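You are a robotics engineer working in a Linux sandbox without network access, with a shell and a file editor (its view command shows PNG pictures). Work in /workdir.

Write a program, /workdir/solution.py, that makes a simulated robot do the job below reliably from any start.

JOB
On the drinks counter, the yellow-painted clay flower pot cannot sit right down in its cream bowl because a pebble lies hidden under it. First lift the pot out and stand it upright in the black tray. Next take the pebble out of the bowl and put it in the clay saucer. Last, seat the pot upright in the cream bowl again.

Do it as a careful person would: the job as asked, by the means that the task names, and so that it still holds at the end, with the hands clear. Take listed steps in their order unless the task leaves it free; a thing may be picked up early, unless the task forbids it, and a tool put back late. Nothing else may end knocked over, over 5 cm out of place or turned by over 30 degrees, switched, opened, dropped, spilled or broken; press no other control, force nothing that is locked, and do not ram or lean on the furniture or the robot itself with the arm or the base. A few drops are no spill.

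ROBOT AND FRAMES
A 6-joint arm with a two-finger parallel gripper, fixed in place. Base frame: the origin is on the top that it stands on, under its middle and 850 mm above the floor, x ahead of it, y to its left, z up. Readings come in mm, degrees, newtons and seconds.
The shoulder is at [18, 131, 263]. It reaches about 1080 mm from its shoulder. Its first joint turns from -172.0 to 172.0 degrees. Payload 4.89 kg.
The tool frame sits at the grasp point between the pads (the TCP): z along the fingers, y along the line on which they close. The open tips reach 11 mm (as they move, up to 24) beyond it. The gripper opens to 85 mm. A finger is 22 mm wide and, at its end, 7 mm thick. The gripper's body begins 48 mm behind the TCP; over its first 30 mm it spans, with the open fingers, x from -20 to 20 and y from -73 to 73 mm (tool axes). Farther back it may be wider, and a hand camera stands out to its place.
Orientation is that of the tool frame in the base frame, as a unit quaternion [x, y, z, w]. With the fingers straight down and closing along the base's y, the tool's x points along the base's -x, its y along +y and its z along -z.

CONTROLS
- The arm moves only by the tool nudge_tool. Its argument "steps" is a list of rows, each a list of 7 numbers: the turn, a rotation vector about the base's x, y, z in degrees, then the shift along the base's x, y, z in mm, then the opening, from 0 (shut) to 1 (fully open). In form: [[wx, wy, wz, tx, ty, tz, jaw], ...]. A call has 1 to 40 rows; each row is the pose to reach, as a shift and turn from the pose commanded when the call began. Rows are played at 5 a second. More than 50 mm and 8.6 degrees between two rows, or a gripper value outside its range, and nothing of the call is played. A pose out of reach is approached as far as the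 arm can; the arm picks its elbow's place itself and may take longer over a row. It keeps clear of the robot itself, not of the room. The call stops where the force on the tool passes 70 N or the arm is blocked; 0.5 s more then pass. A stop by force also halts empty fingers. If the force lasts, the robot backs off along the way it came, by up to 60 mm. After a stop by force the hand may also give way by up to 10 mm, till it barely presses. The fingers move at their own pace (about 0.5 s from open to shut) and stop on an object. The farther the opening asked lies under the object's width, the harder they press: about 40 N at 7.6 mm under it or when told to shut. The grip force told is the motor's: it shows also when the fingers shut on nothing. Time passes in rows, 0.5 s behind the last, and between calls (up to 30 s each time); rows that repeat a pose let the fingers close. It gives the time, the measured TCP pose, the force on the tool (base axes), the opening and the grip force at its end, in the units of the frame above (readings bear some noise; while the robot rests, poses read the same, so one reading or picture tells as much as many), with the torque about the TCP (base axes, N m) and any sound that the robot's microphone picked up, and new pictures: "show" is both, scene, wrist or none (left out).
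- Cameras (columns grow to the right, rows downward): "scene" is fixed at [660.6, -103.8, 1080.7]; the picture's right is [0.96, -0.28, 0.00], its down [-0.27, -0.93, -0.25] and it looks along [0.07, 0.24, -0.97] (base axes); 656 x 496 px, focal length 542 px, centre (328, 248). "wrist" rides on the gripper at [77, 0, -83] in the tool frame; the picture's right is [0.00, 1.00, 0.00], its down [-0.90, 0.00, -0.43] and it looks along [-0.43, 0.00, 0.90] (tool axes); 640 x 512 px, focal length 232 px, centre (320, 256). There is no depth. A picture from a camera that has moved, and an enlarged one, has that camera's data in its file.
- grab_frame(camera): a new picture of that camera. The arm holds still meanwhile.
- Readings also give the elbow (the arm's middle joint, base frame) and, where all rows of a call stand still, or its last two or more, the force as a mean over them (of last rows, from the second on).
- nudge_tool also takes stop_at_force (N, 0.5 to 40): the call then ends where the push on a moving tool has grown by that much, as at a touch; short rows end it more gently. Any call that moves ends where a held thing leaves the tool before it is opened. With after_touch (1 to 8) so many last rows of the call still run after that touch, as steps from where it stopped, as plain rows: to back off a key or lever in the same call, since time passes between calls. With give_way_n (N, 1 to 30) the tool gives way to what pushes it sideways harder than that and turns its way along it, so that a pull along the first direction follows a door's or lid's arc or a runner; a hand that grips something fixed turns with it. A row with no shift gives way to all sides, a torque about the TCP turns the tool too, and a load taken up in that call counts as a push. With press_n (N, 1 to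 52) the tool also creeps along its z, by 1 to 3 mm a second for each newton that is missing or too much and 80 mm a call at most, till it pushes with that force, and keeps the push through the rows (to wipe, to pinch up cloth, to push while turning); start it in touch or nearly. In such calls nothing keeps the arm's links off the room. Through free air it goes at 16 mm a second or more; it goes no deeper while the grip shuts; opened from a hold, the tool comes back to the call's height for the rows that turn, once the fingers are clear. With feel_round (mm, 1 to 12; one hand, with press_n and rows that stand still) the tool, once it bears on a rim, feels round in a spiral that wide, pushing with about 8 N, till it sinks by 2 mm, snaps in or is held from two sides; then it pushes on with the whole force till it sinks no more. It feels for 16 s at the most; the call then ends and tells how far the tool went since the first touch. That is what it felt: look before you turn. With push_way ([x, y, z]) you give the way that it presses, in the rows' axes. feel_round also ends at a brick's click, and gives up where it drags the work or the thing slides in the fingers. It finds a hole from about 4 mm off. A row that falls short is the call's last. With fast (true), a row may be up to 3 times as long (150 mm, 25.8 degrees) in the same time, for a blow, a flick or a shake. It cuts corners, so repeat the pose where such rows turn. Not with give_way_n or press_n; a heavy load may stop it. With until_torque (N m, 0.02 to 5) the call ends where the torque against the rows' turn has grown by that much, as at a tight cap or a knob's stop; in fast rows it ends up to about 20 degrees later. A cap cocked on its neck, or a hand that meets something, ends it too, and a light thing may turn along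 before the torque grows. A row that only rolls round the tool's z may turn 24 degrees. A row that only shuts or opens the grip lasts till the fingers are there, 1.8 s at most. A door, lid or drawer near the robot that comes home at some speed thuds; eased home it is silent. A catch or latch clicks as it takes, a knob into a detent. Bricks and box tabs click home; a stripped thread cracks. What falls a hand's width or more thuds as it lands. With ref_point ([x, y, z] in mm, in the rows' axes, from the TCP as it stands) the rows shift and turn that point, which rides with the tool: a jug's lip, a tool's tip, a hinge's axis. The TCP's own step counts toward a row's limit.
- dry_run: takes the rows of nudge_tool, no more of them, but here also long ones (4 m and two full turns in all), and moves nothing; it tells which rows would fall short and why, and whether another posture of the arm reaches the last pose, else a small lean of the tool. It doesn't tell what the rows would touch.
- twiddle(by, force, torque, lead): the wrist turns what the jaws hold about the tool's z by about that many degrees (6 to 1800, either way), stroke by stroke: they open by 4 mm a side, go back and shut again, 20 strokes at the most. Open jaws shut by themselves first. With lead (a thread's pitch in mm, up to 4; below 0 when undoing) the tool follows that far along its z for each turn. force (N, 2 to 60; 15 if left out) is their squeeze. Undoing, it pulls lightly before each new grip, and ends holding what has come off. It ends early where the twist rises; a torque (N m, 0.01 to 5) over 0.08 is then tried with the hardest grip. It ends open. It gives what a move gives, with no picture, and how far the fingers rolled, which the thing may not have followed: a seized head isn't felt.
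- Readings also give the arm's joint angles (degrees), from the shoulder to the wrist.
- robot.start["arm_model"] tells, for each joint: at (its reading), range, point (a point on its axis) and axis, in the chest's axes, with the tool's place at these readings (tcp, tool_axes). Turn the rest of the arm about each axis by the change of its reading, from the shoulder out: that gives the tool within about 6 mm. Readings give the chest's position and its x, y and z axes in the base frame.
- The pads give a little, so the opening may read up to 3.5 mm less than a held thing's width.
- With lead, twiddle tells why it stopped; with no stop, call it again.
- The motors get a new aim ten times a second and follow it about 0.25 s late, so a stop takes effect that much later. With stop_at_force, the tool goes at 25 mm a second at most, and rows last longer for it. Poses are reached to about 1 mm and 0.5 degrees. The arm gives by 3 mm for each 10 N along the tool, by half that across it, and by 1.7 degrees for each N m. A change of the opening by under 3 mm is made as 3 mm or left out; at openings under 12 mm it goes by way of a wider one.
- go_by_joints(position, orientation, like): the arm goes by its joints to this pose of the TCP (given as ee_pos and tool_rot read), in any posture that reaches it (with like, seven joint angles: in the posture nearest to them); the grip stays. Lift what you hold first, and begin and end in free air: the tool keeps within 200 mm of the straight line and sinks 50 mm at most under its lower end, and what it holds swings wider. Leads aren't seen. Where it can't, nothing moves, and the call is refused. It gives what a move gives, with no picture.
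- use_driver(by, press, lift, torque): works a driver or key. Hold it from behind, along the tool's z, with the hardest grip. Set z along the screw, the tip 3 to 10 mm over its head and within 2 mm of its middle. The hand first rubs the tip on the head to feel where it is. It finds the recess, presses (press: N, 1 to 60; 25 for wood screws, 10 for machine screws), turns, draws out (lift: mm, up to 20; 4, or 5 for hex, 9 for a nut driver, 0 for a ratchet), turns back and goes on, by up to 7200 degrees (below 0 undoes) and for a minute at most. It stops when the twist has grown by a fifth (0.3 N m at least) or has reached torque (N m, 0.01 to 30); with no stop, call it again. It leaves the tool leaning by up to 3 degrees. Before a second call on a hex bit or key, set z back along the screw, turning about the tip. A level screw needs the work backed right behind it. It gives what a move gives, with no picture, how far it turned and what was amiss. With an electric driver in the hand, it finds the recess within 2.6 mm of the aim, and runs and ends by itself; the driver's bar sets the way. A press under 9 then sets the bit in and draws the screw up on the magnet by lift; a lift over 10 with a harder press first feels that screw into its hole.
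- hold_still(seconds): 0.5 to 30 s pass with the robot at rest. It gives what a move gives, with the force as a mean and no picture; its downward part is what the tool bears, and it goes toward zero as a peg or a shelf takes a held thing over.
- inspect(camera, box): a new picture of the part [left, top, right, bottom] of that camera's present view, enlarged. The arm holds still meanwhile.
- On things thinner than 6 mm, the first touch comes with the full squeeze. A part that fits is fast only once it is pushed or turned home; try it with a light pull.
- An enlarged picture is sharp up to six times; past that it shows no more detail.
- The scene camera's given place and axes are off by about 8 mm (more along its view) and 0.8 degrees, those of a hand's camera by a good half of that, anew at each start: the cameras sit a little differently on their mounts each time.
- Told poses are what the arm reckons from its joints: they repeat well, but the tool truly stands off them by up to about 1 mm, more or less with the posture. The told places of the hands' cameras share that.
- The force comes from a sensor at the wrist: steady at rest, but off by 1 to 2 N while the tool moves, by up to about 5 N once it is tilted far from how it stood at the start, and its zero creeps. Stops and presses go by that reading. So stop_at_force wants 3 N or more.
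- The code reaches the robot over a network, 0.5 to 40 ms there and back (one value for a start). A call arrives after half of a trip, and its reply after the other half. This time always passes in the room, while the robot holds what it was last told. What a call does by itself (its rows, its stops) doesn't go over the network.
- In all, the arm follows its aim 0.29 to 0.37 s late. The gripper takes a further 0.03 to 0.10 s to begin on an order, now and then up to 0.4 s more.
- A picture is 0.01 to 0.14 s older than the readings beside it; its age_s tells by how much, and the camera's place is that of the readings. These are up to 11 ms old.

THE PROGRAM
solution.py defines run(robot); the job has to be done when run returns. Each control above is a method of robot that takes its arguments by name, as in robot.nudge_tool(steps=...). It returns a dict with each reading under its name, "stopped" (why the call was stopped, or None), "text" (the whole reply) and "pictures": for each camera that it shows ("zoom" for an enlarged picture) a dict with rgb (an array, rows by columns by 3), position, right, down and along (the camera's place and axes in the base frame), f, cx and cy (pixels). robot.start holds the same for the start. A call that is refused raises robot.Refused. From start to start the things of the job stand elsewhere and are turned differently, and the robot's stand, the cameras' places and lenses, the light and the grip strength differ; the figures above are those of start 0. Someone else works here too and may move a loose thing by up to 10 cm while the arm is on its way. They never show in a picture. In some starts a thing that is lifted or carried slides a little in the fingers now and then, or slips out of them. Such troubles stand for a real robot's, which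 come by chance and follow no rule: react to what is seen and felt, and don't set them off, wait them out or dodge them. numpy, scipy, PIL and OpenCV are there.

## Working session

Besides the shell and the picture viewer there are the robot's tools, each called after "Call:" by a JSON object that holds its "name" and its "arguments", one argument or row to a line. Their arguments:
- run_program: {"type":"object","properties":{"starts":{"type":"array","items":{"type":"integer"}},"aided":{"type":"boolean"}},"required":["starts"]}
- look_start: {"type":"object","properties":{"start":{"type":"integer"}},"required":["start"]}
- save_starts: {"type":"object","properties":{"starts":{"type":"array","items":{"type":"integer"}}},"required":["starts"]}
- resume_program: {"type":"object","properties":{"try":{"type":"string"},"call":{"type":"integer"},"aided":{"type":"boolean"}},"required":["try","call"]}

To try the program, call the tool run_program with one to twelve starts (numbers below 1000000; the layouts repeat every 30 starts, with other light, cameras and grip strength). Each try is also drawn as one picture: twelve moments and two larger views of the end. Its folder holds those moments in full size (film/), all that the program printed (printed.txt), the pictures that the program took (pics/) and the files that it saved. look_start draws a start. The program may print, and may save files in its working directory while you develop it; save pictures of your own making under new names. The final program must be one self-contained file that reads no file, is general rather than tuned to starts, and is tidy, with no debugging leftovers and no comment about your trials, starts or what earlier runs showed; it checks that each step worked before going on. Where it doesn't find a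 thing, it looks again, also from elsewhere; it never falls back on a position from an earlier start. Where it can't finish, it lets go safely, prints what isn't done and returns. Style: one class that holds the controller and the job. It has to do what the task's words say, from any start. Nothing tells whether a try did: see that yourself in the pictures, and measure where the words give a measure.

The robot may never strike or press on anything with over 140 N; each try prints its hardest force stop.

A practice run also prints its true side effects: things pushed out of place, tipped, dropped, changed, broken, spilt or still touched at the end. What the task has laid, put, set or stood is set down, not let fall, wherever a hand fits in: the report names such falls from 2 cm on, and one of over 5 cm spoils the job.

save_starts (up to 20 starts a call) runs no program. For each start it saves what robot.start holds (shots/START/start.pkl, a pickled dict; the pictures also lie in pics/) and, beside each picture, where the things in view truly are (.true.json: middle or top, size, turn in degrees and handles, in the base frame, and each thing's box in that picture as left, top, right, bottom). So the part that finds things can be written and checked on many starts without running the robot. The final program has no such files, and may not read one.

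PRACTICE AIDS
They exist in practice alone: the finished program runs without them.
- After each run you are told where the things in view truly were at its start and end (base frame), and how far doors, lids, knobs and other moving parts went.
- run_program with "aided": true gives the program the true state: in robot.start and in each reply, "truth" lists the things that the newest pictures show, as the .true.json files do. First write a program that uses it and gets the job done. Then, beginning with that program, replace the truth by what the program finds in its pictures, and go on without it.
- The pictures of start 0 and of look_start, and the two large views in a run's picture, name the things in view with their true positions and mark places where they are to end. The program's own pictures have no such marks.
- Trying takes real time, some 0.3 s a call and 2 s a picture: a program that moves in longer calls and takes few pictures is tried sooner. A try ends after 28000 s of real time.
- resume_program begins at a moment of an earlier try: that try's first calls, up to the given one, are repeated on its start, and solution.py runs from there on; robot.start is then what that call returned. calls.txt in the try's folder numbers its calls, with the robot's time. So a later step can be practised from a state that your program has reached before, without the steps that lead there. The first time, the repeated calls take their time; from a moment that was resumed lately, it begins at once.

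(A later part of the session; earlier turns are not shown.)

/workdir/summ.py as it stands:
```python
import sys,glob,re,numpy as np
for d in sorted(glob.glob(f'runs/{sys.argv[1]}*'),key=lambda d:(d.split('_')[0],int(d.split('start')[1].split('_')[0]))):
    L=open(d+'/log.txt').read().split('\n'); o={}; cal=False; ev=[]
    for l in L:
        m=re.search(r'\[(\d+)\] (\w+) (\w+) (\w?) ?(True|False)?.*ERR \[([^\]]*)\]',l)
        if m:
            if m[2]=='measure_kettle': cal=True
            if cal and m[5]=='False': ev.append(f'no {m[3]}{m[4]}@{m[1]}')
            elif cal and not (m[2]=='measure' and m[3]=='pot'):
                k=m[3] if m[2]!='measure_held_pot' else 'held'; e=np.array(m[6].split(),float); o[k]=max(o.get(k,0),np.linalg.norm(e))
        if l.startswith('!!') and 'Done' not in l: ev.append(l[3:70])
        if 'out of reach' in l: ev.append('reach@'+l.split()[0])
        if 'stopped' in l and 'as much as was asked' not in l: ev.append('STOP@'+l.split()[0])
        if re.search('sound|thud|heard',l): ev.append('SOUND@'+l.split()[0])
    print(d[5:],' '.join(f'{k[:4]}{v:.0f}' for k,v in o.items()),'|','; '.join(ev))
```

```bash
cd /workdir && cat src/p2.py src/p3.py
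```

```text
    # ---------------------------------------------------------------- pictures

    def make_view(self, camera, picture):
        """A picture with its colour classes, camera data and the part not hidden by the robot."""
        view = dict(camera=camera, position=np.array(picture["position"], float),
                    axes=np.array([picture["right"], picture["down"], picture["along"]]).T,
                    f=picture["f"], centre=np.array([picture["cx"], picture["cy"]]) - 0.5,
                    mount=self.pose[1] if camera == "wrist" else np.eye(3), tool=self.pose)
        view["open"] = np.ones(picture["rgb"].shape[:2], np.uint8)
        if camera == "wrist":
            for part in self.finger_parts():
                self.hide(view, place(self.pose, part), 3)
        else:
            for centre, radius in zip(*self.arm_spheres(self.pose)[:2]):
                self.hide(view, centre + ring(radius + 15, 0, 12))

        rgb = cv2.GaussianBlur(picture["rgb"].astype(np.float32), (0, 0), 1.0)
        r, g, b = np.log(rgb + 6).transpose(2, 0, 1)
        red, warm = r + b - 2 * g, r - b
        usable = (view["open"] > 0) & (rgb.max(axis=2) < 245)
        plain = usable & (np.abs(red - np.median(red[usable & (red < 0.2)])) < 0.09)
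        brown = rgb[..., 0] - rgb[..., 2]
        wood = plain & (brown >= np.percentile(brown[plain], 88))
        clipped_pink = ramp(rgb[..., 0], 238, 252) * ramp(rgb[..., 0] - rgb[..., 1], 8, 25)
        red = red - np.median(red[wood]) + 0.12 * clipped_pink
        warm, light = warm - np.median(warm[wood]), g - np.median(g[wood])

        clay = ramp(red, 0.07, 0.14) * ramp(red, 0.75, 0.55) * ramp(warm, -0.35, -0.2)
        cold = ramp(warm, -0.36, -0.46)
        # From afar pot and saucer differ only in that the pot's inside is a deeper red.
        deep = ramp(red - 0.25 * light, 0.2, 0.3)
        hollow, shallow = (clay * deep, clay * (1 - deep)) if camera == "scene" else (clay, clay)
        view.update(
            clay=clay, hollow=hollow, shallow=shallow,
            cold=cold, black=cold * ramp(light, 0.3, 0.1),
            stone=ramp(warm, -0.22, -0.32) * ramp(light, -0.35, -0.2) * ramp(light, 0.5, 0.35),
            turquoise=cv2.dilate(ramp(warm, -0.8, -1.0) * ramp(red, -0.05, -0.15)
                                 * ramp(light, -0.3, -0.1), np.ones((9, 9))),
            stone_edge=-2.0 * (light + warm),
            cream=ramp(warm, -0.15, -0.28) * ramp(light, -0.05, 0.2) * ramp(red, 0.12, 0.06),
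            clay_edge=np.clip(red, 0, 0.22) / 0.22 * ramp(warm, -0.5, -0.3),
            saucer_edge=2 * np.clip(red, 0, 0.2) + np.clip(light, -0.3, 0.7),
            cold_edge=ramp(warm, -0.15, -0.6),
            cream_edge=np.clip(light - warm, 0, 1.3) / 1.1)
        return view

    def camera_pose(self, view, errors=None):
        """Where the camera truly is, given the errors of its mounting."""
        error = (errors or self.camera_errors)[view["camera"]]
        return (view["position"] + view["mount"] @ error[:3],
                turn(view["mount"] @ error[3:]) @ view["axes"])

    def project(self, view, points, errors=None):
        position, axes = self.camera_pose(view, errors)
        local = (points - position.astype(points.dtype)) @ axes.astype(points.dtype)
        scale = view["f"] / np.maximum(local[..., 2:], 1)
        return local[..., :2] * scale + view["centre"].astype(points.dtype)

    def hide(self, view, points, margin=0):
        """Mark what lies behind the hull of these points as not seen."""
        pixels = np.clip(self.project(view, points), -9000, 9000)
        hull = cv2.convexHull(np.round(pixels).astype(np.int32))
        cv2.fillConvexPoly(view["open"], hull, 0)
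        if margin:
            cv2.polylines(view["open"], [hull], True, 0, 2 * margin)

    def view_of(self, name, view):
        """The view with the pot and the pebble counted as hiding the thing where they cover it."""
        view = dict(view, open=view["open"].copy())
        for other in {"pot", "pebble"} & set(self.things) - {name}:
            if name != "pot":
                self.hide(view, place(self.things[other], 1.04 * BODIES[other]), 2)
        return view

    @staticmethod
    def sample(view, channel, pixels):
        """A channel's values at an array (rows x columns x 2) of pixels; 0 off the picture."""
        pixels = np.clip(pixels, -9000, 9000).astype(np.float32)
        image = view[channel].astype(np.float32, copy=False)
        return np.vstack([cv2.remap(image, pixels[k:k + 30000], None, cv2.INTER_LINEAR)
                          for k in range(0, len(pixels), 30000)])

    # ---------------------------------------------------------------- finding and measuring

    def search(self, name, views, centres, rotations):
        """Try a thing at all these poses and give the best few, with their evidence.

        What is seen and has the right colour counts for a pose, the wrong colour against it.
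        """
        centres = np.asarray(centres, np.float32)
        scores = np.zeros((len(rotations), len(centres)))
        for view, (k, rotation), patch in itertools.product(views, enumerate(rotations),
                                                            PATCHES[name]):
            points = centres[:, None] + (patch.points @ rotation.T).astype(np.float32)
            pixels = self.project(view, points)
            counted = self.sample(view, "open", pixels)
            if patch.facing:
                normals = unit(flat(patch.points)) @ rotation.T
                cosine = unit(view["position"] - centres) @ normals.T
                counted *= (cosine > patch.facing[0]) & (cosine < patch.facing[1])
            wrong = np.abs(self.sample(view, patch.colour, pixels) - patch.wanted)
            scores[k] += patch.weight * (counted * (1 - patch.strictness * wrong)).mean(axis=1)
        best, which = scores.max(axis=0), scores.argmax(axis=0)
        found = []
        while len(found) < 3 and best.max() > 0.08:
            k = best.argmax()
            found.append((float(best[k]), (centres[k].astype(float), rotations[which[k]])))
            best[norm(centres - centres[k]) < 40] = 0
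        return found

    def find_edges(self, name, view, pose, reach, errors):
        """Look across the predicted silhouette, up to reach mm either way, for the true one.

        Gives the outline's points, their image normals, the edge pixels and how many
        points were in sight.
        """
        channel, curves = OUTLINES[name][0], np.array(OUTLINES[name][1])
        pixels = self.project(view, place(pose, curves), errors)
        tangent = np.roll(pixels[0], -1, 0) - np.roll(pixels[0], 1, 0)
        normal = unit(tangent[:, ::-1] * [1, -1])
        normal *= np.sign(np.sum(normal * (pixels[0] - pixels[0].mean(axis=0))))
        index = np.arange(len(normal))
        outermost = np.argmax(dot(pixels, normal), axis=0)
        points, pixels = curves[outermost, index], pixels[outermost, index]

        distance = norm(pose[0] - view["position"])
        width = max(reach * view["f"] / distance, 2.5)
        offsets = np.arange(-width - 2, width + 2.01, 0.5)
        lines = pixels[:, None] + offsets[:, None] * normal[:, None]
        profile = self.sample(view, channel, lines)
        clear = self.sample(view, "open", lines) > 0.99
        drop = (profile[:, :-8] - profile[:, 8:]) * (clear[:, :-8] & clear[:, 8:])
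        offsets = offsets[4:-4]
        peak = np.argmax(drop * (1 - 0.3 * (offsets / width) ** 2), axis=1)
        height = drop[index, peak]
        weight = np.maximum(drop - 0.6 * height[:, None], 0)
        weight *= np.abs(offsets - offsets[peak, None]) <= 2.5
        shift = weight @ offsets / np.maximum(weight.sum(axis=1), 1e-6)
        middle = len(offsets) // 2 + 4
        in_sight = clear[:, middle - 5:middle + 6].all(axis=1)
        good = in_sight & (height > 0.25)
        edges = pixels + shift[:, None] * normal
        return points[good], normal[good], edges[good], int(in_sight.sum())

    def fit(self, sightings, guesses, reaches=(14, 8, 4, 3), slack=1.0, calibrate=None):
        """Fit the poses of things to their silhouettes; a sighting is a name and a view.

        slack scales how far the poses may stray from the guesses. With calibrate, that
        camera's mounting errors are fitted as well. Gives the poses, the cameras' errors,
        and for each sighting the share of the outline in sight and the share of that
        which agrees.
        """
        spread = np.r_[slack * np.concatenate([FREEDOM[name] for name in guesses]),
                       MOUNTING.get(calibrate, np.zeros(6)), 0.5]       # last: edge blur in px
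        free = spread > 0

        def unpack(x):
            values = np.zeros(len(spread))
            values[free] = x * spread[free]
            poses = {name: (pose[0] + change[:3], pose[1] @ turn(change[3:]))
                     for (name, pose), change in zip(guesses.items(), values[:-7].reshape(-1, 6))}
            errors = {**self.camera_errors, **({calibrate: values[-7:-1]} if calibrate else {})}
            return poses, errors, values[-1]

        def misses(x):
            poses, errors, blur = unpack(x)
            return [dot(self.project(view, place(poses[name], points), errors) - edges, normal) + blur
                    for (name, view), (points, normal, edges, _) in zip(sightings, matches)]

        def residuals(x):
            miss = np.concatenate(misses(x))
            return np.r_[np.sign(miss) * softness * np.sqrt(np.log1p((miss / softness) ** 2)), x]

        x = np.zeros(free.sum())
        if calibrate:
            x[-7:-1] = self.camera_errors[calibrate] / MOUNTING[calibrate]
        for reach in reaches:
            poses, errors, _ = unpack(x)
            matches = [self.find_edges(name, view, poses[name], reach, errors)
                       for name, view in sightings]
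            softness = max(1.0, reach / 4)
            x = least_squares(residuals, x, max_nfev=15).x
        poses, errors, _ = unpack(x)
        seen, agreed = [], []
        for (name, view), miss, (*_, in_sight) in zip(sightings, misses(x), matches):
            tolerance = max(1.3, 2.5 * view["f"] / norm(poses[name][0] - view["position"]))
            seen.append(in_sight / len(OUTLINES[name][1][0]))
            agreed.append(np.sum(np.abs(miss) < tolerance) / max(in_sight, 1))
        return poses, errors, np.array(seen), np.array(agreed)

    def fit_best(self, name, views, guesses, **options):
        """Fit one thing from several guesses: the best pose, its share in sight and agreeing."""
        best = None, 0.0, -1.0
        for guess in guesses:
            poses, _, seen, agreed = self.fit([(name, view) for view in views], {name: guess},
                                              **options)
            if agreed.min() > best[2] + 0.02:
                best = poses[name], seen.min(), agreed.min()
            if best[2] > 0.95:
                break
        return best

    def look(self, camera="wrist"):
        reply = self.note(self.robot.grab_frame(camera=camera))
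        return self.make_view(camera, reply["pictures"][camera])

    def measure(self, name, view, anywhere=False, least_seen=0.35):
        """Find a thing in a view, near its last place or anywhere, and keep its pose."""
        view = self.view_of(name, view)
        if anywhere or name not in self.things:
            centres = grid(flat(self.shoulder) + [600, -150, 0], 750, 8)
            distance = norm(flat(centres - self.shoulder))
            centres = centres[(distance > 170) & (distance < 1200) & (centres[:, 0] > 100)]
        else:
            centres = grid(flat(self.things[name][0]), 140, 4 if name == "pebble" else 7)
        if name == "pot":
            leaning = [turn(lean) for lean in ring(20, 0, 6)] if view["camera"] == "wrist" else []
            centres = np.vstack([centres + UP * (COUNTER + z) for z in (110, 130)])
            rotations = [np.eye(3)] + leaning
        else:
            centres = centres + UP * HEIGHTS[name]
            turns = {"tray": range(0, 180, 10), "pebble": range(0, 180, 20)}.get(name, [0])
            rotations = [turn(UP * a) for a in turns]
        twists, reaches = ((range(0, 180, 30), (7, 4, 3)) if name == "pebble"
                           else ([0], (14, 8, 4, 3)))
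        for evidence, (centre, rotation) in self.search(name, [view], centres, rotations):
            pose, seen, agreed = self.fit_best(
                name, [view], [(centre, rotation @ turn(UP * a)) for a in twists],
                reaches=reaches, slack=1.0 if self.calibrated else 3.0)
            if evidence > 0.45 * seen and seen > least_seen and agreed > 0.75:
                self.things[name] = pose
                return True
        return False

    def measure_kettle(self, views):
        """The kettle stands beside the arm's way, so its place is needed too."""
        centres = grid(flat(self.shoulder) + [600, -300, COUNTER], 600, 14)
        for pose in self.things.values():
            centres = centres[norm(flat(centres - pose[0])) > 140]
        found = self.search("kettle", views, centres, [np.eye(3)])
        if found:
            found = self.search("kettle", views, grid(found[0][1][0], 20, 2), [np.eye(3)])
            self.things["kettle"] = found[0][1]

    def measure_held_pot(self, view):
        """How the pot now sits in the fingers; it may have slid or swung in them."""
        guesses = [compose(self.pose, compose((np.zeros(3), turn([0, swung, 0])), self.in_hand))
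                   for swung in (0, 12, -12, 25, -25)]
        pose, seen, agreed = self.fit_best("pot", [view], guesses, slack=0.6)
        if seen < 0.35 or agreed < 0.8:
            raise Setback("the pot is not seen in the fingers")
        self.things["pot"], self.in_hand = pose, compose(invert(self.pose), pose)

    # ---------------------------------------------------------------- the arm's shape

    def read_arm_model(self, start):
        """Link lengths and joint ranges, from the arm's model."""
        model = start["arm_model"]
        point, axis = np.array(model["point"]), np.array(model["axis"])
        side = axis[1]
        self.shoulder = np.array(start["chest position"]) + point[0]
        self.upper_arm = norm(np.cross(point[3] - point[1], side))
        self.forearm = norm(np.cross(point[4] - point[3], side))
        self.wrist_side = (point[5] - point[0]) @ side
        self.forearm_side = (point[4] - point[0]) @ side
        self.wrist_ahead = abs((point[6] - point[5]) @ axis[5])
        self.hand_length = (np.array(model["tcp"]) - point[5]) @ axis[6]
        self.ranges = np.array(model["range"])[[0, 1, 3, 4, 5, 6]]

    def to_arm(self, pose):
        """A tool pose (or arrays of poses) in the arm's coordinates.

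        These are the first joint's angle, the reach and height of the forearm's end, and
        three angles of the wrist. A line between two reachable poses stays reachable in them.
        """
        x, z = pose[1][..., 0], pose[1][..., 2]
        wrist = pose[0] - self.hand_length * z - self.shoulder
        aside = np.clip(self.wrist_side / norm(flat(wrist)), -1, 1)
        pan = np.arctan2(wrist[..., 1], wrist[..., 0]) - np.arcsin(aside)
        ahead = np.stack([np.cos(pan), np.sin(pan), 0 * pan], axis=-1)
        side = np.cross(UP, ahead)
        link = unit(np.cross(z, side))
        knuckle = wrist - self.wrist_ahead * link
        return np.stack([pan, dot(knuckle, ahead), knuckle[..., 2],
                         np.arctan2(link[..., 2], dot(link, ahead)),
                         np.arccos(np.clip(dot(z, side), -1, 1)),
                         np.arctan2(-dot(np.cross(link, x), z), -dot(link, x))], axis=-1)

    def from_arm(self, arm):
        """The tool pose at these arm coordinates."""
        pan, out, up, pitch, cant, roll = np.moveaxis(arm[..., None], -2, 0)
        ahead = np.cos(pan) * AHEAD + np.sin(pan) * LEFT
        side = np.cross(UP, ahead)
        link = np.cos(pitch) * ahead + np.sin(pitch) * UP
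        z = np.cos(cant) * side + np.sin(cant) * np.cross(side, link)
        x = -np.cos(roll) * link - np.sin(roll) * np.cross(z, link)
        return (self.shoulder + self.wrist_side * side + out * ahead + up * UP
                + self.wrist_ahead * link + self.hand_length * z,
                np.stack([x, np.cross(z, x), z], axis=-1))

    def arm_spheres(self, pose):
        """Spheres that cover the hand and arm at a tool pose (or arrays of poses), and joints.

        Gives centres, radii and the six joint angles; an elbow angle under zero tells by
        how many mm the pose is out of reach.
        """
        position, rotation = pose
        pan, out, up, pitch, cant, roll = np.moveaxis(self.to_arm(pose)[..., None], -2, 0)
        a, b, span = self.upper_arm, self.forearm, np.hypot(out, up)
        bend = np.arccos(np.clip((span ** 2 - a * a - b * b) / (2 * a * b), -1, 1))
        lift = np.arctan2(out, up) - np.arctan2(b * np.sin(bend), a + b * np.cos(bend))
        joints = np.degrees(np.concatenate([pan, lift, bend, lift + bend + pitch, cant, roll], axis=-1))
        joints[..., 2:3] -= np.maximum(span - a - b, 0)

        ahead = np.cos(pan) * AHEAD + np.sin(pan) * LEFT
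        side, z = np.cross(UP, ahead), rotation[..., 2]
        link = unit(np.cross(z, side))
        wrist = position - self.hand_length * z
        knuckle = wrist - self.wrist_ahead * link
        forearm_end = knuckle - (self.wrist_side - self.forearm_side) * side
        elbow = self.shoulder + self.forearm_side * side + a * (np.sin(lift) * ahead + np.cos(lift) * UP)
        spheres = [(position + rotation @ np.array(centre, float), radius) for centre, radius in (
            ((0, 42, -50), 22), ((0, -42, -50), 22), ((0, 45, -82), 26), ((0, -45, -82), 26),
            ((0, 0, -85), 32), ((80, 0, -101), 24), ((-44, 0, -103), 24))]
        for first, last, radius, count in (
                (position - 135 * z, wrist - 25 * z, 42, 5),
                (wrist, knuckle - 15 * link, 44, 4),
                (knuckle, forearm_end - 22 * side, 44, 5),
                (forearm_end, elbow, 44, 10)):
            spheres += [(first + k * (last - first), radius) for k in np.linspace(0, 1, count)]
        return (np.stack([centre for centre, _ in spheres], axis=-2),
                np.array([radius for _, radius in spheres], float), joints)

    @staticmethod
    def tip_length(gap):
        """How far the finger tips reach beyond the TCP at this opening."""
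        return 24 - 13 * (gap / FULL_GAP) ** 3

    def finger_parts(self):
        """Corners of blocks that cover the fingers and palm, in the tool frame."""
        half, tip = self.gap / 2, self.tip_length(self.gap)
        blocks = [[(12, half - 1, tip + 1), (12, half + 13, tip), (12, half - 1, tip - 40),
                   (14, half + 20, tip - 40)],
                  [(19, half - 2, tip - 38), (14, half + 32, tip - 45), (20, 5, -78), (20, 73, -78)],
                  [(20, 0, -48), (20, 30, -48), (26, 0, -80), (26, 45, -80)]]
        return [[(sx * x, sy * y, z) for x, y, z in block for sx in (-1, 1)]
                for block in blocks for sy in (-1, 1)]

    def strain(self, poses, room=40.0, tips=False):
        """A cost for tool poses: it grows as the arm nears things or a joint nears its end.

        With tips, the finger tips and what they hold have to keep clear as well.
        """
        centres, radii, joints = self.arm_spheres(poses)
        slack = np.minimum(joints - self.ranges[:, 0], self.ranges[:, 1] - joints)
        forbidden = slack.min(axis=-1) < 3
        if "kettle" in self.things:
            kettle = cKDTree(place(self.things["kettle"], BODIES["kettle"]))
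            forbidden |= (kettle.query(centres, distance_upper_bound=60)[0] - radii).min(axis=-1) < 2
        if tips:
            half = self.gap / 2 + 7
            points = [(0, half, 12), (0, -half, 12)]
            if self.holding:
                points = np.vstack([points, place(self.in_hand, BODIES[self.holding][::2])])
            points = poses[0][:, None] + np.array(points, float) @ poses[1].transpose(0, 2, 1)
            centres = np.concatenate([centres, points], axis=1)
            radii = np.r_[radii, 14, 14, np.full(points.shape[1] - 2, -10)]
        clear = centres[..., 2] - COUNTER
        others = [place(pose, BODIES[name]) for name, pose in self.things.items()
                  if name != self.holding]
        if others:
            tree = cKDTree(np.vstack(others))
            clear = np.minimum(clear, tree.query(centres, distance_upper_bound=room + 45)[0])
        clear = np.sort(clear - radii, axis=-1)[..., :3]
        tight = np.maximum([10, 6, 14, 10, 10, 8] - slack, 0)
        return (0.015 * (np.maximum(room - clear, 0) ** 2).sum(axis=-1)
                + 5 * np.maximum(8 - clear, 0).sum(axis=-1)
                + 0.5 * (tight ** 2).sum(axis=-1) + FORBIDDEN * forbidden)

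    def best_pose(self, positions, rotations, preference, **options):
        """The index of the least strained of these tool poses."""
        cost = self.strain((positions, rotations), **options) + preference
        if cost.min() >= FORBIDDEN:
            raise Setback("the arm has no room there")
        return int(np.argmin(cost))

    def hand_turns(self, point, yaw, lean, roll=0.0):
        """Tool orientations at a point; arrays of degrees give an array of them.

        At zero the fingers point down and the camera is on the robot's side. yaw turns
        the hand about the vertical, lean tips it toward its camera (below zero: away from
        it), roll turns it about its own axis.
        """
        out = point - self.shoulder
        heading = np.degrees(np.arctan2(out[1], out[0]))
        angles = np.stack(np.broadcast_arrays(heading + yaw, 180 - lean, roll), axis=-1)
        return Rotation.from_euler("ZYZ", angles, degrees=True).as_matrix()

    def viewpoint(self, point, distance, yaw=0.0, lean=0.0):
        """A tool pose from which the wrist camera sees a point, near this yaw and lean.

        A held pot stays upright, and the line of sight passes it.
        """
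        with_pot = self.holding == "pot"
        yaws, leans, extra, short = np.array(list(itertools.product(
            range(-150, 151, 15), [0] if with_pot else range(-40, 41, 10), (0, 40, 90),
            (0, 0.2 * distance, 0.4 * distance)))).T
        rotations = self.hand_turns(point, yaws, leans)
        sight = PAST_POT if with_pot else PAST_FINGERS
        seen_at = CAMERA_PLACE + (distance + extra[:, None]) * sight
        positions = (point - np.einsum("nij,nj->ni", rotations, seen_at)
                     - short[:, None] * unit(flat(point - self.shoulder)))
        preference = 0.1 * np.abs(yaws - yaw) + 0.2 * np.abs(leans - lean) + 0.1 * extra + 0.15 * short
        k = self.best_pose(positions, rotations, preference, tips=True)
        return positions[k], rotations[k]
```

```bash
cd /workdir && cat src/p4.py
```

```text
    # ---------------------------------------------------------------- looking for things

    def find(self, name):
        """Look for a thing all over the counter, from other places if it is not in sight."""
        if self.measure(name, self.look("scene"), anywhere=True):
            return
        anchor = next((self.things[k][0] for k in (name, "bowl", "pot", "saucer", "tray")
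                       if k in self.things), self.shoulder + [600, 0, 0])
        out = unit(flat(anchor - self.shoulder))
        points = [flat(anchor)] + [flat(self.shoulder) + ahead * out + aside * np.cross(UP, out)
                                   for ahead, aside in ((450, 200), (800, 0), (400, 0))]
        for point in points:
            self.travel(self.viewpoint(point + UP * COUNTER, 400))
            if any(self.measure(name, self.look(camera), anywhere=True)
                   for camera in ("wrist", "scene")):
                return
        raise Setback(f"the {name} is not to be seen")

    def examine(self, name, distance, yaw=0.0, lean=0.0):
        """Bring the wrist camera over a thing and measure it there; gives the view."""
        if name not in self.things:
            self.find(name)
        for _ in range(4):
            expected = self.things[name][0]
            self.travel(self.viewpoint(expected, distance, yaw, lean))
            view = self.look()
            if not self.measure(name, view):
                self.find(name)
            elif norm(self.things[name][0] - expected) < 45:
                return view
        raise Setback(f"the {name} cannot be measured")

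    def offset_in(self, name, point, views):
        """How far a point is from the middle of a vessel, which is measured anew if it is near."""
        if (norm(flat(point - self.things[name][0])) < 160
                and not any(self.measure(name, view, least_seen=0.2) for view in views)):
            self.examine(name, 300, 90, -20)
        return place(invert(self.things[name]), point)[:2]

    def fit_pot(self, views, calibrate=None):
        """The pot's place and lean from several views, which all have to agree."""
        centre = self.things["pot"][0]
        guesses = [self.things["pot"]] + [(centre, turn(lean)) for lean in [0 * UP, *ring(20, 0, 4)]]
        pose, seen, agreed = self.fit_best("pot", views, guesses, reaches=(20, 12, 6, 4, 3),
                                           calibrate=calibrate)
        if seen < 0.4 or agreed < 0.8:
            raise Setback("the views of the pot do not agree")
        self.things["pot"] = pose

    def survey(self):
        """Find the things, and from several views of them the cameras' mounting errors."""
        scene = self.look("scene")
        for name in ("pot", "saucer", "tray"):
            self.measure(name, scene, anywhere=True)
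        views = [self.examine("pot", 260, yaw, lean) for yaw, lean in ((-80, 0), (80, -20), (0, 10))]
        self.fit_pot(views, calibrate="wrist")
        sightings = [("pot", view) for view in views]
        for name in ("saucer", "tray"):
            views.append(self.examine(name, 330, 80, -15))
            sightings += [(name, self.view_of(name, view)) for view in views
                          if self.measure(name, view, least_seen=0.6)]
        poses, errors, _, agreed = self.fit(
            sightings, {name: self.things[name] for name, _ in sightings}, (20, 12, 6, 4, 3),
            calibrate="wrist")
        if agreed[:3].min() < 0.8:
            raise Setback("the views of the things do not agree")
        self.things.update(poses)
        self.camera_errors = errors
        sightings = [(name, self.view_of(name, scene)) for name in poses]
        self.camera_errors = self.fit(sightings, poses, (40, 25, 12, 6, 4), 0, "scene")[1]
        self.calibrated = True
        self.measure_kettle(views + [scene])

    # ---------------------------------------------------------------- the pot

    def pot_foot(self):
        return place(self.things["pot"], -UP * POT_HEIGHT)

    def pot_rests_in(self, name):
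        """Look whether the pot stands upright, right down in the tray or the bowl."""
        views = [self.examine("pot", 220, yaw, lean) for yaw, lean in ((-60, 0), (0, 10))]
        self.fit_pot(views)
        if angle(self.things["pot"][1][:, 2], UP) > 5:
            return False
        foot = self.pot_foot()
        offset = self.offset_in(name, foot, views)
        if name == "tray":
            return np.all(np.abs(offset) < np.array(TRAY_HALF) - POT_FOOT) and foot[2] < TRAY_FLOOR + 8
        return norm(offset) < 8 and foot[2] < BOWL_FLOOR + 7

    def rim_grips(self):
        """Tool poses that pinch the pot's rim, all round it and with the camera either side."""
        centre, axis = self.things["pot"][0], self.things["pot"][1][:, 2]
        outward = np.tile(ring(1, 0, 36) @ swing(UP, axis).T, (2, 1))
        z = -unit(axis + np.tan(np.radians(WALL_FLARE)) * outward)
        y = unit(np.cross(np.cross(z, outward), z)) * np.repeat([[1], [-1]], 36, axis=0)
        return (centre + WALL_RADIUS * outward + GRIP_DEPTH * z,
                np.stack([np.cross(y, z), y, z], axis=-1))

    def pick_pot(self):
        """Pinch the pot's rim, if possible on its left, which keeps the forearm over the pot."""
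        positions, rotations = self.rim_grips()
        before = self.things["pot"]
        left = np.cross(UP, unit(flat(before[0] - self.shoulder)))
        preference = (0.05 * norm(turn_between(self.hand_turns(before[0], 0, 0), rotations))
                      - 0.03 * (positions - before[0]) @ left)
        k = self.best_pose(positions, rotations, preference)
        self.set_gap(OPEN_GAP["pot"])
        self.travel((positions[k] - 45 * rotations[k][:, 2], rotations[k]))
        pose, seen, agreed = self.fit_best("pot", [self.look()], [before], slack=0.25)
        if seen < 0.4 or agreed < 0.75 or norm(pose[0] - before[0]) > 8:
            raise Setback("the pot is not where it was")
        self.things["pot"] = pose
        positions, rotations = self.rim_grips()
        if self.move((positions[k], rotations[k]), 5, touch=6):
            raise Setback("the fingers met the pot's rim")
        self.grasp("pot")
        self.move(shifted(self.pose, UP * 20), 8)
        self.measure_held_pot(self.look())

    def hand_for_pot(self, spot, height, yaws=(0,)):
        """The tool pose that holds the pot upright over a spot, with its foot at a height."""
        rotation = self.things["pot"][1]
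        rotation = swing(rotation[:, 2], UP) @ rotation
        rim = flat(spot) + UP * (height + POT_HEIGHT)
        poses = [compose((rim, turn(UP * yaw) @ rotation), invert(self.in_hand)) for yaw in yaws]
        positions, rotations = (np.array(part) for part in zip(*poses))
        return poses[self.best_pose(positions, rotations, 0.1 * np.abs(yaws))]

    def put_pot(self, name):
        """Carry the held pot to the tray or the bowl and stand it in the middle."""
        floor, top = (TRAY_FLOOR, TRAY_TOP) if name == "tray" else (BOWL_FLOOR, BOWL_TOP)
        foot = self.pot_foot()
        over_tray = norm(flat(foot - self.things["tray"][0])) < 100
        self.move(self.hand_for_pot(foot, max(foot[2], (TRAY_TOP if over_tray else BOWL_TOP) + 14)), 14)
        for _ in range(4):
            spot = self.things[name][0]
            self.travel(self.hand_for_pot(spot, top + 14, np.arange(-90, 91, 15)))
            view = self.look()
            self.measure_held_pot(view)
            if not self.measure(name, view, least_seen=0.2):
                self.examine(name, 210)
            if norm(self.things[name][0] - spot) < 10:
                break
        self.travel(self.hand_for_pot(self.things[name][0], top + 14))
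        if self.move(self.hand_for_pot(self.things[name][0], floor + 14), 5, touch=5):
            raise Setback(f"the pot met the {name}'s wall")
        view = self.look()
        self.measure_held_pot(view)
        spot = self.things[name][0]
        if self.measure(name, view, least_seen=0.2) and norm(self.things[name][0] - spot) > 12:
            raise Setback(f"the {name} is not where it was")
        self.move(self.hand_for_pot(self.things[name][0], floor + 12), 4)
        self.set_down(self.hand_for_pot(self.things[name][0], floor), 7)
        self.release()

    # ---------------------------------------------------------------- the pebble

    def pebble_in_saucer(self):
        """Look whether the pebble lies in the saucer."""
        if "bowl" not in self.things:
            self.examine("bowl", 200, 90, -10)
            self.things["pebble"] = shifted(self.things["bowl"], UP * (HEIGHTS["pebble"] - BOWL_TOP))
        view = self.examine("pebble", 190, 90, -10)
        self.measure("bowl", view)
        return norm(self.offset_in("saucer", self.things["pebble"][0], [view])) < 35

    def pebble_grip(self):
        """The tool pose that takes the pebble across its width, the tips just off its bed."""
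        centre, axes = self.things["pebble"]
        yaw, lean, tip = np.array(list(itertools.product(
            (0, 180, -12, 12, 168, 192), range(-45, 46, 5), range(-20, 21, 5)))).T
        rotations = axes @ Rotation.from_euler(
            "ZYX", np.c_[yaw, 180 - lean, tip], degrees=True).as_matrix()
        drop = np.abs(rotations[:, 2])
        depth = np.maximum((10 - 11 * drop[:, 0] - 24 * drop[:, 1]) / drop[:, 2], 4)
        positions = centre - rotations[:, :, 2] * (self.tip_length(45) - depth[:, None])
        roll = np.degrees(self.to_arm((positions, rotations))[:, 5])
        preference = (0.02 * (lean + 5) ** 2 + 0.06 * tip ** 2 + 15 * (yaw % 180 > 0)
                      + 0.05 * np.abs(roll + 130))
        k = self.best_pose(positions, rotations, preference, room=15)
        return positions[k], rotations[k]

    def pick_pebble(self):
        self.set_gap(OPEN_GAP["pebble"])
        before = self.things["pebble"][0]
        self.travel(shifted(self.pebble_grip(), UP * 65))
        if not self.measure("pebble", self.look()) or norm(self.things["pebble"][0] - before) > 10:
            raise Setback("the pebble is not where it was")
        grip = self.pebble_grip()
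        self.travel(shifted(grip, UP * 62))
        self.move(shifted(grip, UP * 14), 5, touch=6)
        to_middle = flat(self.things["bowl"][0] - self.things["pebble"][0])
        if norm(to_middle) < 45:        # the last of the way follows the bowl's sloping wall
            closing = unit(flat(grip[1][:, 1]))
            across = to_middle @ closing
            grip = shifted(grip, closing * (across - np.clip(across, -3, 3)))
        self.lower(grip, 3)
        if self.pose[0][2] > grip[0][2] + 7:
            raise Setback("the fingers did not get down beside the pebble")
        self.grasp("pebble")
        self.move(self.raised(self.pose, self.pose[0][2] + 70), 12)

    def hand_for_pebble(self):
        """The tool pose that lays the pebble in the saucer.

        The saucer may be at the limit of reach, so the hand leans outward with its camera
        on top, and may put the pebble a little short of the middle.
        """
        centre = flat(self.things["saucer"][0])
        yaw, lean, roll, short = np.array(list(itertools.product(
            range(100, 200, 5), range(-56, -19, 3), (-12, 0, 12), range(0, 25, 4)))).T
        rotations = self.hand_turns(centre, yaw, lean, roll)
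        held = rotations @ self.in_hand[1]
        half_height = norm(held[:, 2] * PEBBLE_HALF)
        inward = unit(flat(self.shoulder - centre) + 300 * np.cross(UP, unit(centre)))
        positions = (centre + short[:, None] * inward + UP * (SAUCER_FLOOR + half_height[:, None])
                     - rotations @ self.in_hand[0])
        wrist_turn = np.degrees(self.to_arm((positions, rotations))[:, 5] - self.to_arm(self.pose)[5])
        preference = (0.035 * short ** 2 + 0.5 * half_height + 0.2 * np.abs(roll)
                      + 0.05 * np.abs(wrist_turn))
        k = self.best_pose(positions, rotations, preference)
        return positions[k], rotations[k]

    def put_pebble(self):
        for _ in range(4):
            spot = self.things["saucer"][0]
            self.travel(shifted(self.hand_for_pebble(), UP * 35))
            if not self.measure("saucer", self.look()):
                self.examine("saucer", 280, 120, -25)
            if norm(self.things["saucer"][0] - spot) < 8:
                break
        target = self.hand_for_pebble()
        self.travel(shifted(target, UP * 32))
        self.move(shifted(target, UP * 14), 5, touch=6)
        self.set_down(target, 12)
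        self.release()

    # ---------------------------------------------------------------- the job

    def back_off(self):
        """After a setback the hand rises, open if it is empty, to look afresh."""
        if self.holding:
            return
        self.set_gap(max(self.gap, 44))
        if self.pose[0][2] < 220:
            self.move(shifted(self.pose, -30 * self.pose[1][:, 2] + UP * 40), 15)

    def put_back(self):
        """Return the held thing to where it was taken from."""
        self.travel(shifted(self.taken_at, UP * 70))
        self.lower(shifted(self.taken_at, -UP * 20), 35)
        self.release()

    def achieve(self, done, pick, put):
        """Pick and put until a look shows the step done."""
        for _ in range(10):
            try:
                if not self.calibrated:
                    self.survey()
                if not self.holding:
                    if done():
                        return True
                    pick()
                put()
            except Setback as setback:
                print("Setback:", setback)
                with contextlib.suppress(Setback):
                    self.back_off()
        return False

    def run(self):
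        lift_out = ("stand the pot in the tray",
                    lambda: self.pot_rests_in("tray"), self.pick_pot, lambda: self.put_pot("tray"))
        clear = ("put the pebble in the saucer",
                 self.pebble_in_saucer, self.pick_pebble, self.put_pebble)
        seat = ("seat the pot in the bowl",
                lambda: self.pot_rests_in("bowl"), self.pick_pot, lambda: self.put_pot("bowl"))
        steps = [lift_out, clear, seat]
        while steps and self.achieve(*steps[0][1:]):
            steps.pop(0)
        with contextlib.suppress(Setback):
            if self.holding:
                self.put_back()
            self.travel(self.raised(self.pose, max(self.pose[0][2], 320)))
        if steps:
            print("Not done:", "; ".join(step[0] for step in steps))
        else:
            print("Done: the pebble lies in the saucer and the pot sits upright in the bowl.")


def run(robot):
    Job(robot).run()
```

```bash
cd /workdir && python3 summ.py 010; grep -l leant runs/010*/log.txt; cat dbg.py; cat build.py; cat lg.sh
```

```text
010_start0 kett6 pot4 held3 tray3 bowl2 pebb3 sauc2 | STOP@51; Setback: the pebble slipped out of the fingers; no bowlw@75; no bowlw@102; no bowlw@102; no bowlw@104; no bowlw@107; no bowlw@109; no bowlw@111; Setback: the bowl cannot be measured; no bowlw@118
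010_start6 kett3 pot2 held6 tray1 bowl1 pebb4 sauc2 | no bowlw@61; no bowlw@88
010_start11 kett3 pot4 held6 tray1 bowl1 pebb5 sauc2 | STOP@51; Setback: the pebble slipped out of the fingers; STOP@65; Setback: the pebble slipped out of the fingers; STOP@79; Setback: the pebble slipped out of the fingers; no bowlw@103
010_start12 kett4 pot4 held6 tray1 bowl1 pebb3 sauc2 | no bowlw@62
010_start13 kett5 pot2 held4 tray2 bowl2 pebb2 sauc2 | no bowlw@60
010_start14 kett1 pot4 held5 tray2 bowl1 pebb3 sauc2 | no bowlw@61
010_start15 kett3 pot4 held5 tray3 bowl9 pebb4 sauc1 | STOP@50; Setback: the pebble slipped out of the fingers
010_start16 kett5 pot3 held5 tray2 bowl2 pebb4 sauc3 | no bowlw@60
010_start17 kett5 pot2 held4 tray2 bowl2 pebb3 sauc1 | no bowlw@61
010_start18 kett3 pot2 held6 tray1 bowl1 pebb3 sauc2 | no bowlw@61
010_start19 kett5 pot4 held5 tray2 bowl2 pebb4 sauc1 | no bowlw@61
010_start21 kett5 pot3 held4 tray2 bowl2 pebb4 sauc1 | no bowlw@61
import pickle as _pk, traceback as _tb, time as _tm
class _Proxy:
    def __init__(s, robot):
        s.r=robot; s.start=robot.start; s.Refused=robot.Refused; s.n=0; s.log=open('log.txt','w'); s.rec=open('rec.pkl','wb'); s.T={}
        s.keep(robot.start); s.job=None; _pk.dump({k:v for k,v in robot.start.items() if k!='pictures'},open('start.pkl','wb'))
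    def P(s,*a): print(*a,file=s.log,flush=True)
    def keep(s,r):
        for t in r.get('truth',[]) or []: s.T[t['name'].split()[-1]]=t
    def __getattr__(s,name):
        def f(**k):
            r=getattr(s.r,name)(**k); s.n+=1; s.keep(r)
            who='>'.join(x.name for x in _tb.extract_stack() if x.name not in ('f','g','run','<module>','_run_code','_run_module_as_main','achieve','<lambda>','note','<genexpr>','nudge','move','travel','look'))
            J=s.job
            _pk.dump(dict(n=s.n,name=name,who=who,args=k,reply={a:b for a,b in r.items() if a not in('pictures','text')},things=dict(J.things),errors=dict(J.camera_errors),holding=J.holding,in_hand=J.in_hand,T=dict(s.T)),s.rec); s.rec.flush()
            if name!='grab_frame':
                extra=[l for l in r['text'].split('\n') if l.split(':')[0] not in ('clock','ee_pos','tool_rot','contact_force','moment','finger_gap','gripper_force','joint angles','elbow','chest position','chest axes',"joints allow a turn about the tool's z of")]
                s.P(s.n,who,r.get('clock'),r.get('ee_pos'),'F',r.get('contact_force'),'gap',r.get('finger_gap'),r.get('gripper_force'),'q',[round(r['joint angles'][i]) for i in (3,6)] if 'joint angles' in r else '',[e[:90] for e in extra] or '')
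            return r
        return f
def run(robot):
    np.set_printoptions(precision=1,suppress=True,linewidth=200)
    p=_Proxy(robot); J=Job(p); p.job=J
    def err(name):
        if name not in J.things: return ''
        pos,R=J.things[name]; t=p.T.get({'kettle':'base'}.get(name,name)); c=place(J.things[name],[0,0,-53.5]) if name=='pot' else pos
        o=f'{c}'
        if name=='pot': o+=f' lean {angle(R[:,2],UP):.1f}'
        if name in('tray','pebble','kettle'): o+=f' yaw {np.degrees(np.arctan2(R[1,0],R[0,0])):.0f}'
        if t: o+=f" ERR {(c-t['centre'])[:3 if name in ('pot','pebble') else 2]} tilt {t['tilt']} yaw {t['yaw']}"
        return o
    def wrap(fn,name=None):
        old=getattr(J,fn)
        def g(*a,**k):
            J._last=[]
            r=old(*a,**k); n=name or a[0]
            cam=[x['camera'][0] for x in a if isinstance(x,dict)]
            p.P(f'   [{p.n}]',fn,n,*cam,r if isinstance(r,bool) else '',err(n),*J._last[-4:], J.in_hand[0] if fn=='measure_held_pot' else '', (J.camera_errors if fn=='measure_kettle' else '')); return r
        setattr(J,fn,g)
    oldfit=J.fit; olds=J.search; J._last=[]
    def g(*a,**k):
        r=oldfit(*a,**k); J._last.append(f's{r[2].min():.2f}a{r[3].min():.2f}'); return r
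    J.fit=g
    def g(*a,**k):
        r=olds(*a,**k); J._last.append('ev'+','.join(f'{x[0]:.2f}' for x in r)); return r
    J.search=g
    wrap('measure'); wrap('measure_held_pot','pot'); wrap('fit_pot','pot'); wrap('measure_kettle','kettle')
    import builtins
    globals()['print']=lambda *a,**k: (builtins.print(*a,**k), None if 'file' in k else p.P('!!',*a))
    Job.run.__globals__['print']=globals()['print']
    J.run()
import sys
s=''.join(open(f'src/p{k}.py').read() for k in ['0','1','2','3','4'])
open('core.py','w').write(s)
if len(sys.argv)>1 and sys.argv[1]=='dev': s+='\n\n'+open('dbg.py').read()
if len(sys.argv)>1: open('solution.py','w').write(s)
#!/bin/bash
# lg.sh RUNDIRPREFIX from to
python3 - "$@" <<'P'
import sys,glob,re
d=glob.glob('runs/'+sys.argv[1])[0]; a,b=int(sys.argv[2]),int(sys.argv[3]); n=0
for l in open(d+'/log.txt'):
    m=re.match(r'\s*\[?(\d+)',l)
    if m: n=int(m[1])
    if a<=n<=b:
        l=re.sub(r"\['mean force.*|: the force on the tool changed.*",'',l.rstrip()).replace('stopped in row','STOP').replace('.0,',',').replace(', ',',')
        print(re.sub(r' +',' ',l)[:200])
P
```

```bash
cd /workdir && ./lg.sh 010_start0 68 125
```

```text
 [68] measure saucer w True [1112.5 81.1 49.8] ERR [-1.5 0.1] tilt 0 yaw 10.0 ev0.65,0.16,0.11 s0.65a1.00
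69 put_pebble 117.9 [1098.5,83.2,102.8] F [-0.4,0.1,0.3] gap 39.1 40.1 q [18,-165]
70 put_pebble 119.4 [1098.2,82.2,84.3] F [-0.2,0,1.1] gap 39.1 40.0 q [18,-165]
71 put_pebble>set_down>lower 122.5 [1098.9,82.6,71.8] F [0.1,0.2,2.3] gap 39.1 39.6 q [16,-166] ['STOP 13
72 put_pebble>release>set_gap 124.2 [1098.9,82.6,71.8] F [-0.3,0.1,1.2] gap 54.7 0.1 q [16,-166] 
73 put_pebble>release 126.5 [1085.9,83.8,129.8] F [-0.5,0.5,0.5] gap 54.7 0.0 q [27,-166]
74 pebble_in_saucer>examine 128.5 [1049.2,111,133.8] F [0.4,0,0.5] gap 54.7 0.0 q [26,-156]
 [75] measure pebble w True [1108.1 81.1 45.6] yaw -8 ERR [-0.9 -0.9 -2.4] tilt 0 yaw -9.0 s1.00a0.38 s1.00a0.40 s1.00a0.65 s1.00a0.81
 [75] measure bowl w False [902.1 79.1 91. ] ERR [-0.9 0.1] tilt 0 yaw -92.0 ev0.08,0.08 s0.19a0.00 s0.15a0.00
 [75] measure saucer w True [1112.6 81.3 49.9] ERR [-1.4 0.3] tilt 0 yaw 10.0 ev1.01 s0.94a1.00
76 pot_rests_in>examine 132.9 [874.3,52.2,201.0] F [0.1,0.1,-0.4] gap 54.7 0.1 q [69,-52]
77 pot_rests_in>examine 137.0 [694.6,31.3,266.9] F [0,-0.2,0.1] gap 54.7 0.1 q [90,47]
 [78] measure pot w True [686.8 42.4 93.5] lean 1.7 ERR [-4.2 3.4 6.5] tilt 0 yaw -95.0 ev1.10,0.12 s1.00a1.00
79 pot_rests_in>examine 140.4 [676.9,41.2,273.6] F [0,0.2,0.5] gap 54.7 0.1 q [102,-13]
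 [80] measure pot w True [685.2 40.4 92.6] lean 1.4 ERR [-5.8 1.4 5.6] tilt 0 yaw -95.0 ev1.10,0.14 s1.00a1.00
 [80] fit_pot pot [688.4 40.6 86.8] lean 0.2 ERR [-2.6 1.6 -0.2] tilt 0 yaw -95.0 s1.00a1.00
81 pick_pot>set_gap 142.2 [677.1,41.1,273.6] F [-0.2,0,0.6] gap 43.7 0.0 q [102,-13] 
82 pick_pot 144.2 [677.9,101.8,172.9] F [-0.2,-0.4,-0.1] gap 43.7 0.0 q [98,-9]
84 pick_pot 146.8 [678,94.1,131.0] F [0.1,-0.1,0.1] gap 43.7 0.0 q [101,-10]
85 pick_pot>grasp>set_gap 148.7 [677.9,94.1,131.4] F [0,-1,1.0] gap 4.8 37.7 q [101,-10] 
86 pick_pot 150.0 [677.3,94.5,150.6] F [0.4,-0.1,-3.7] gap 4.8 37.8 q [100,-10]
 [87] measure_held_pot pot w [687. 44. 105.4] lean 1.1 ERR [-2. 2. 0.4] tilt 1 yaw -96.0 s0.54a0.96 [ 0.1 -52.8 1.8]
88 put_pot 150.9 [678.3,95.8,164.1] F [0.3,-0.4,-3.9] gap 4.8 36.7 q [99,-9]
89 put_pot 152.1 [678.3,96,199.2] F [0.6,0.1,-3.6] gap 4.8 37.6 q [97,-9]
90 put_pot 155.4 [892.8,130.4,200.0] F [-0.3,-0.5,-3.3] gap 4.8 37.7 q [44,-7]
 [91] measure_held_pot pot w [903.6 75.8 153.2] lean 1.5 ERR [-0.4 -1.2 -1.8] tilt 1 yaw -95.0 s0.54a0.88 s0.54a0.88 s0.52a0.24 s0.54a0.88 [ -0.9 -54.5 4.7]
 [91] measure bowl w True [901.6 79.6 90.2] ERR [-1.4 0.6] tilt 0 yaw -92.0 ev0.51,0.13,0.10 s0.46a1.00
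92 put_pot 156.5 [891.6,133,204.1] F [0.8,-0.7,-4.2] gap 4.8 37.3 q [44,-7]
93 put_pot 159.7 [891.1,133.1,147.7] F [-0.1,-0.1,-2.4] gap 4.8 37.1 q [48,-7]
 [94] measure_held_pot pot w [902.1 79. 99.3] lean 0.7 ERR [ 0.1 -2. -2.7] tilt 2 yaw -96.0 s0.56a1.00 [ -0.6 -54.9 4.9]
 [94] measure bowl w True [901.5 79.6 90.2] ERR [-1.5 0.6] tilt 0 yaw -92.0 ev0.23,0.17,0.16 s0.38a1.00
95 put_pot 160.6 [891.3,133.1,146.3] F [0.1,0.5,-3.2] gap 4.8 37.5 q [47,-7]
96 put_pot>set_down>lower 163.0 [891.7,133,137.8] F [0,-0.1,-3.3] gap 4.8 37.5 q [48,-8] ['STOP 9
97 put_pot>release>set_gap 164.7 [890.8,133,137.8] F [0.5,-0.6,-0.6] gap 43.9 0.1 q [48,-8] 
98 put_pot>release 167.0 [890.8,144.1,196.9] F [0.5,-0.3,-1.0] gap 43.9 0.1 q [43,-7]
99 pot_rests_in>examine 170.4 [908.4,69.8,269.7] F [0.5,0.1,-0.2] gap 43.9 0.1 q [34,50]
 [100] measure pot w True [898.3 85.6 91.4] lean 2.0 ERR [-1.7 3.6 3.4] tilt 0 yaw -97.0 ev1.10,0.40,0.12 s1.00a1.00
101 pot_rests_in>examine 173.7 [887.8,82.8,271.6] F [0.5,-0.6,0.3] gap 43.9 0.0 q [57,-10]
 [102] measure pot w True [898.5 83. 87.2] lean 1.5 ERR [-1.5 1. -0.8] tilt 0 yaw -97.0 ev1.02,0.21,0.15 s1.00a1.00
 [102] fit_pot pot [900. 82.6 84. ] lean 1.4 ERR [-0. 0.6 -4. ] tilt 0 yaw -97.0 s1.00a1.00
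 [102] measure bowl w False [901.5 79.6 90.2] ERR [ 0.5 -2.4] tilt 0 yaw -92.0 ev0.27 s0.23a0.00
 [102] measure bowl w False [901.5 79.6 90.2] ERR [ 0.5 -2.4] tilt 0 yaw -92.0 ev0.31 s0.00a0.00
103 pot_rests_in>offset_in>examine 178.0 [896,136.5,285.8] F [0.5,-0.2,-1.2] gap 43.9 0.1 q [31,-89]
 [104] measure bowl w False [901.5 79.6 90.2] ERR [ 0.5 -2.4] tilt 0 yaw -92.0 ev0.39 s0.00a0.00
 [105] measure bowl s True [899.4 80.3 90. ] ERR [-1.6 -1.7] tilt 0 yaw -92.0 ev0.39,0.31,0.19 s0.42a1.00
106 pot_rests_in>offset_in>examine 179.2 [894.2,138,285.4] F [1,-0.1,-1.0] gap 43.9 0.0 q [31,-89]
 [107] measure bowl w False [899.4 80.3 90. ] ERR [-1.6 -1.7] tilt 0 yaw -92.0 ev0.39 s0.00a0.00
 [108] measure bowl s True [899.5 80.3 90. ] ERR [-1.5 -1.7] tilt 0 yaw -92.0 ev0.39,0.32,0.19 s0.42a1.00
 [109] measure bowl w False [899.5 80.3 90. ] ERR [-1.5 -1.7] tilt 0 yaw -92.0 ev0.39 s0.00a0.00
 [110] measure bowl s True [899.5 80.3 90. ] ERR [-1.5 -1.7] tilt 0 yaw -92.0 ev0.39,0.31,0.19 s0.42a1.00
 [111] measure bowl w False [899.5 80.3 90. ] ERR [-1.5 -1.7] tilt 0 yaw -92.0 ev0.39 s0.00a0.00
 [112] measure bowl s True [899.5 80.3 90. ] ERR [-1.5 -1.7] tilt 0 yaw -92.0 ev0.38,0.32,0.19 s0.42a1.00
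!! Setback: the bowl cannot be measured
113 back_off>set_gap 181.5 [894.2,138,285.4] F [0.9,-0.2,-1.3] gap 43.9 0.1 q [31,-89] 
114 pot_rests_in>examine 184.9 [899.3,102.8,274.4] F [0.6,0.3,-0.4] gap 43.9 0.0 q [34,-15]
115 pot_rests_in>examine 188.0 [905.3,74.2,263.9] F [0.5,-0.8,0.5] gap 43.9 0.0 q [36,50]
 [116] measure pot w True [911.8 68.2 97.4] lean 33.7 ERR [ 11.8 -13.8 9.4] tilt 0 yaw -97.0 ev1.10,0.46,0.12 s1.00a1.00
117 pot_rests_in>examine 191.2 [881.8,90.4,268.5] F [0.2,-0.2,0.4] gap 43.9 0.2 q [59,-10]
 [118] measure pot w True [898.6 82.9 88. ] lean 1.8 ERR [-1.4 0.9 -0. ] tilt 0 yaw -97.0 ev0.95,0.20,0.10 s1.00a0.94
 [118] fit_pot pot [901. 82.6 84.1] lean 2.2 ERR [ 1. 0.6 -3.9] tilt 0 yaw -97.0 s1.00a0.94 s1.00a0.94 s1.00a0.94 s1.00a0.96
 [118] measure bowl w False [899.5 80.3 90. ] ERR [-1.5 -1.7] tilt 0 yaw -92.0 ev0.26 s0.00a0.00
 [118] measure bowl w True [898.7 81.7 90.1] ERR [-2.3 -0.3] tilt 0 yaw -92.0 ev0.29,0.22 s0.00a0.00 s0.42a1.00
119 192.6 [881.6,90.8,320.6] F [0.4,-0.5,-0.2] gap 43.9 0.0 q [54,-9]
!! Done: the pebble lies in the saucer and the pot sits upright in the bowl.
```

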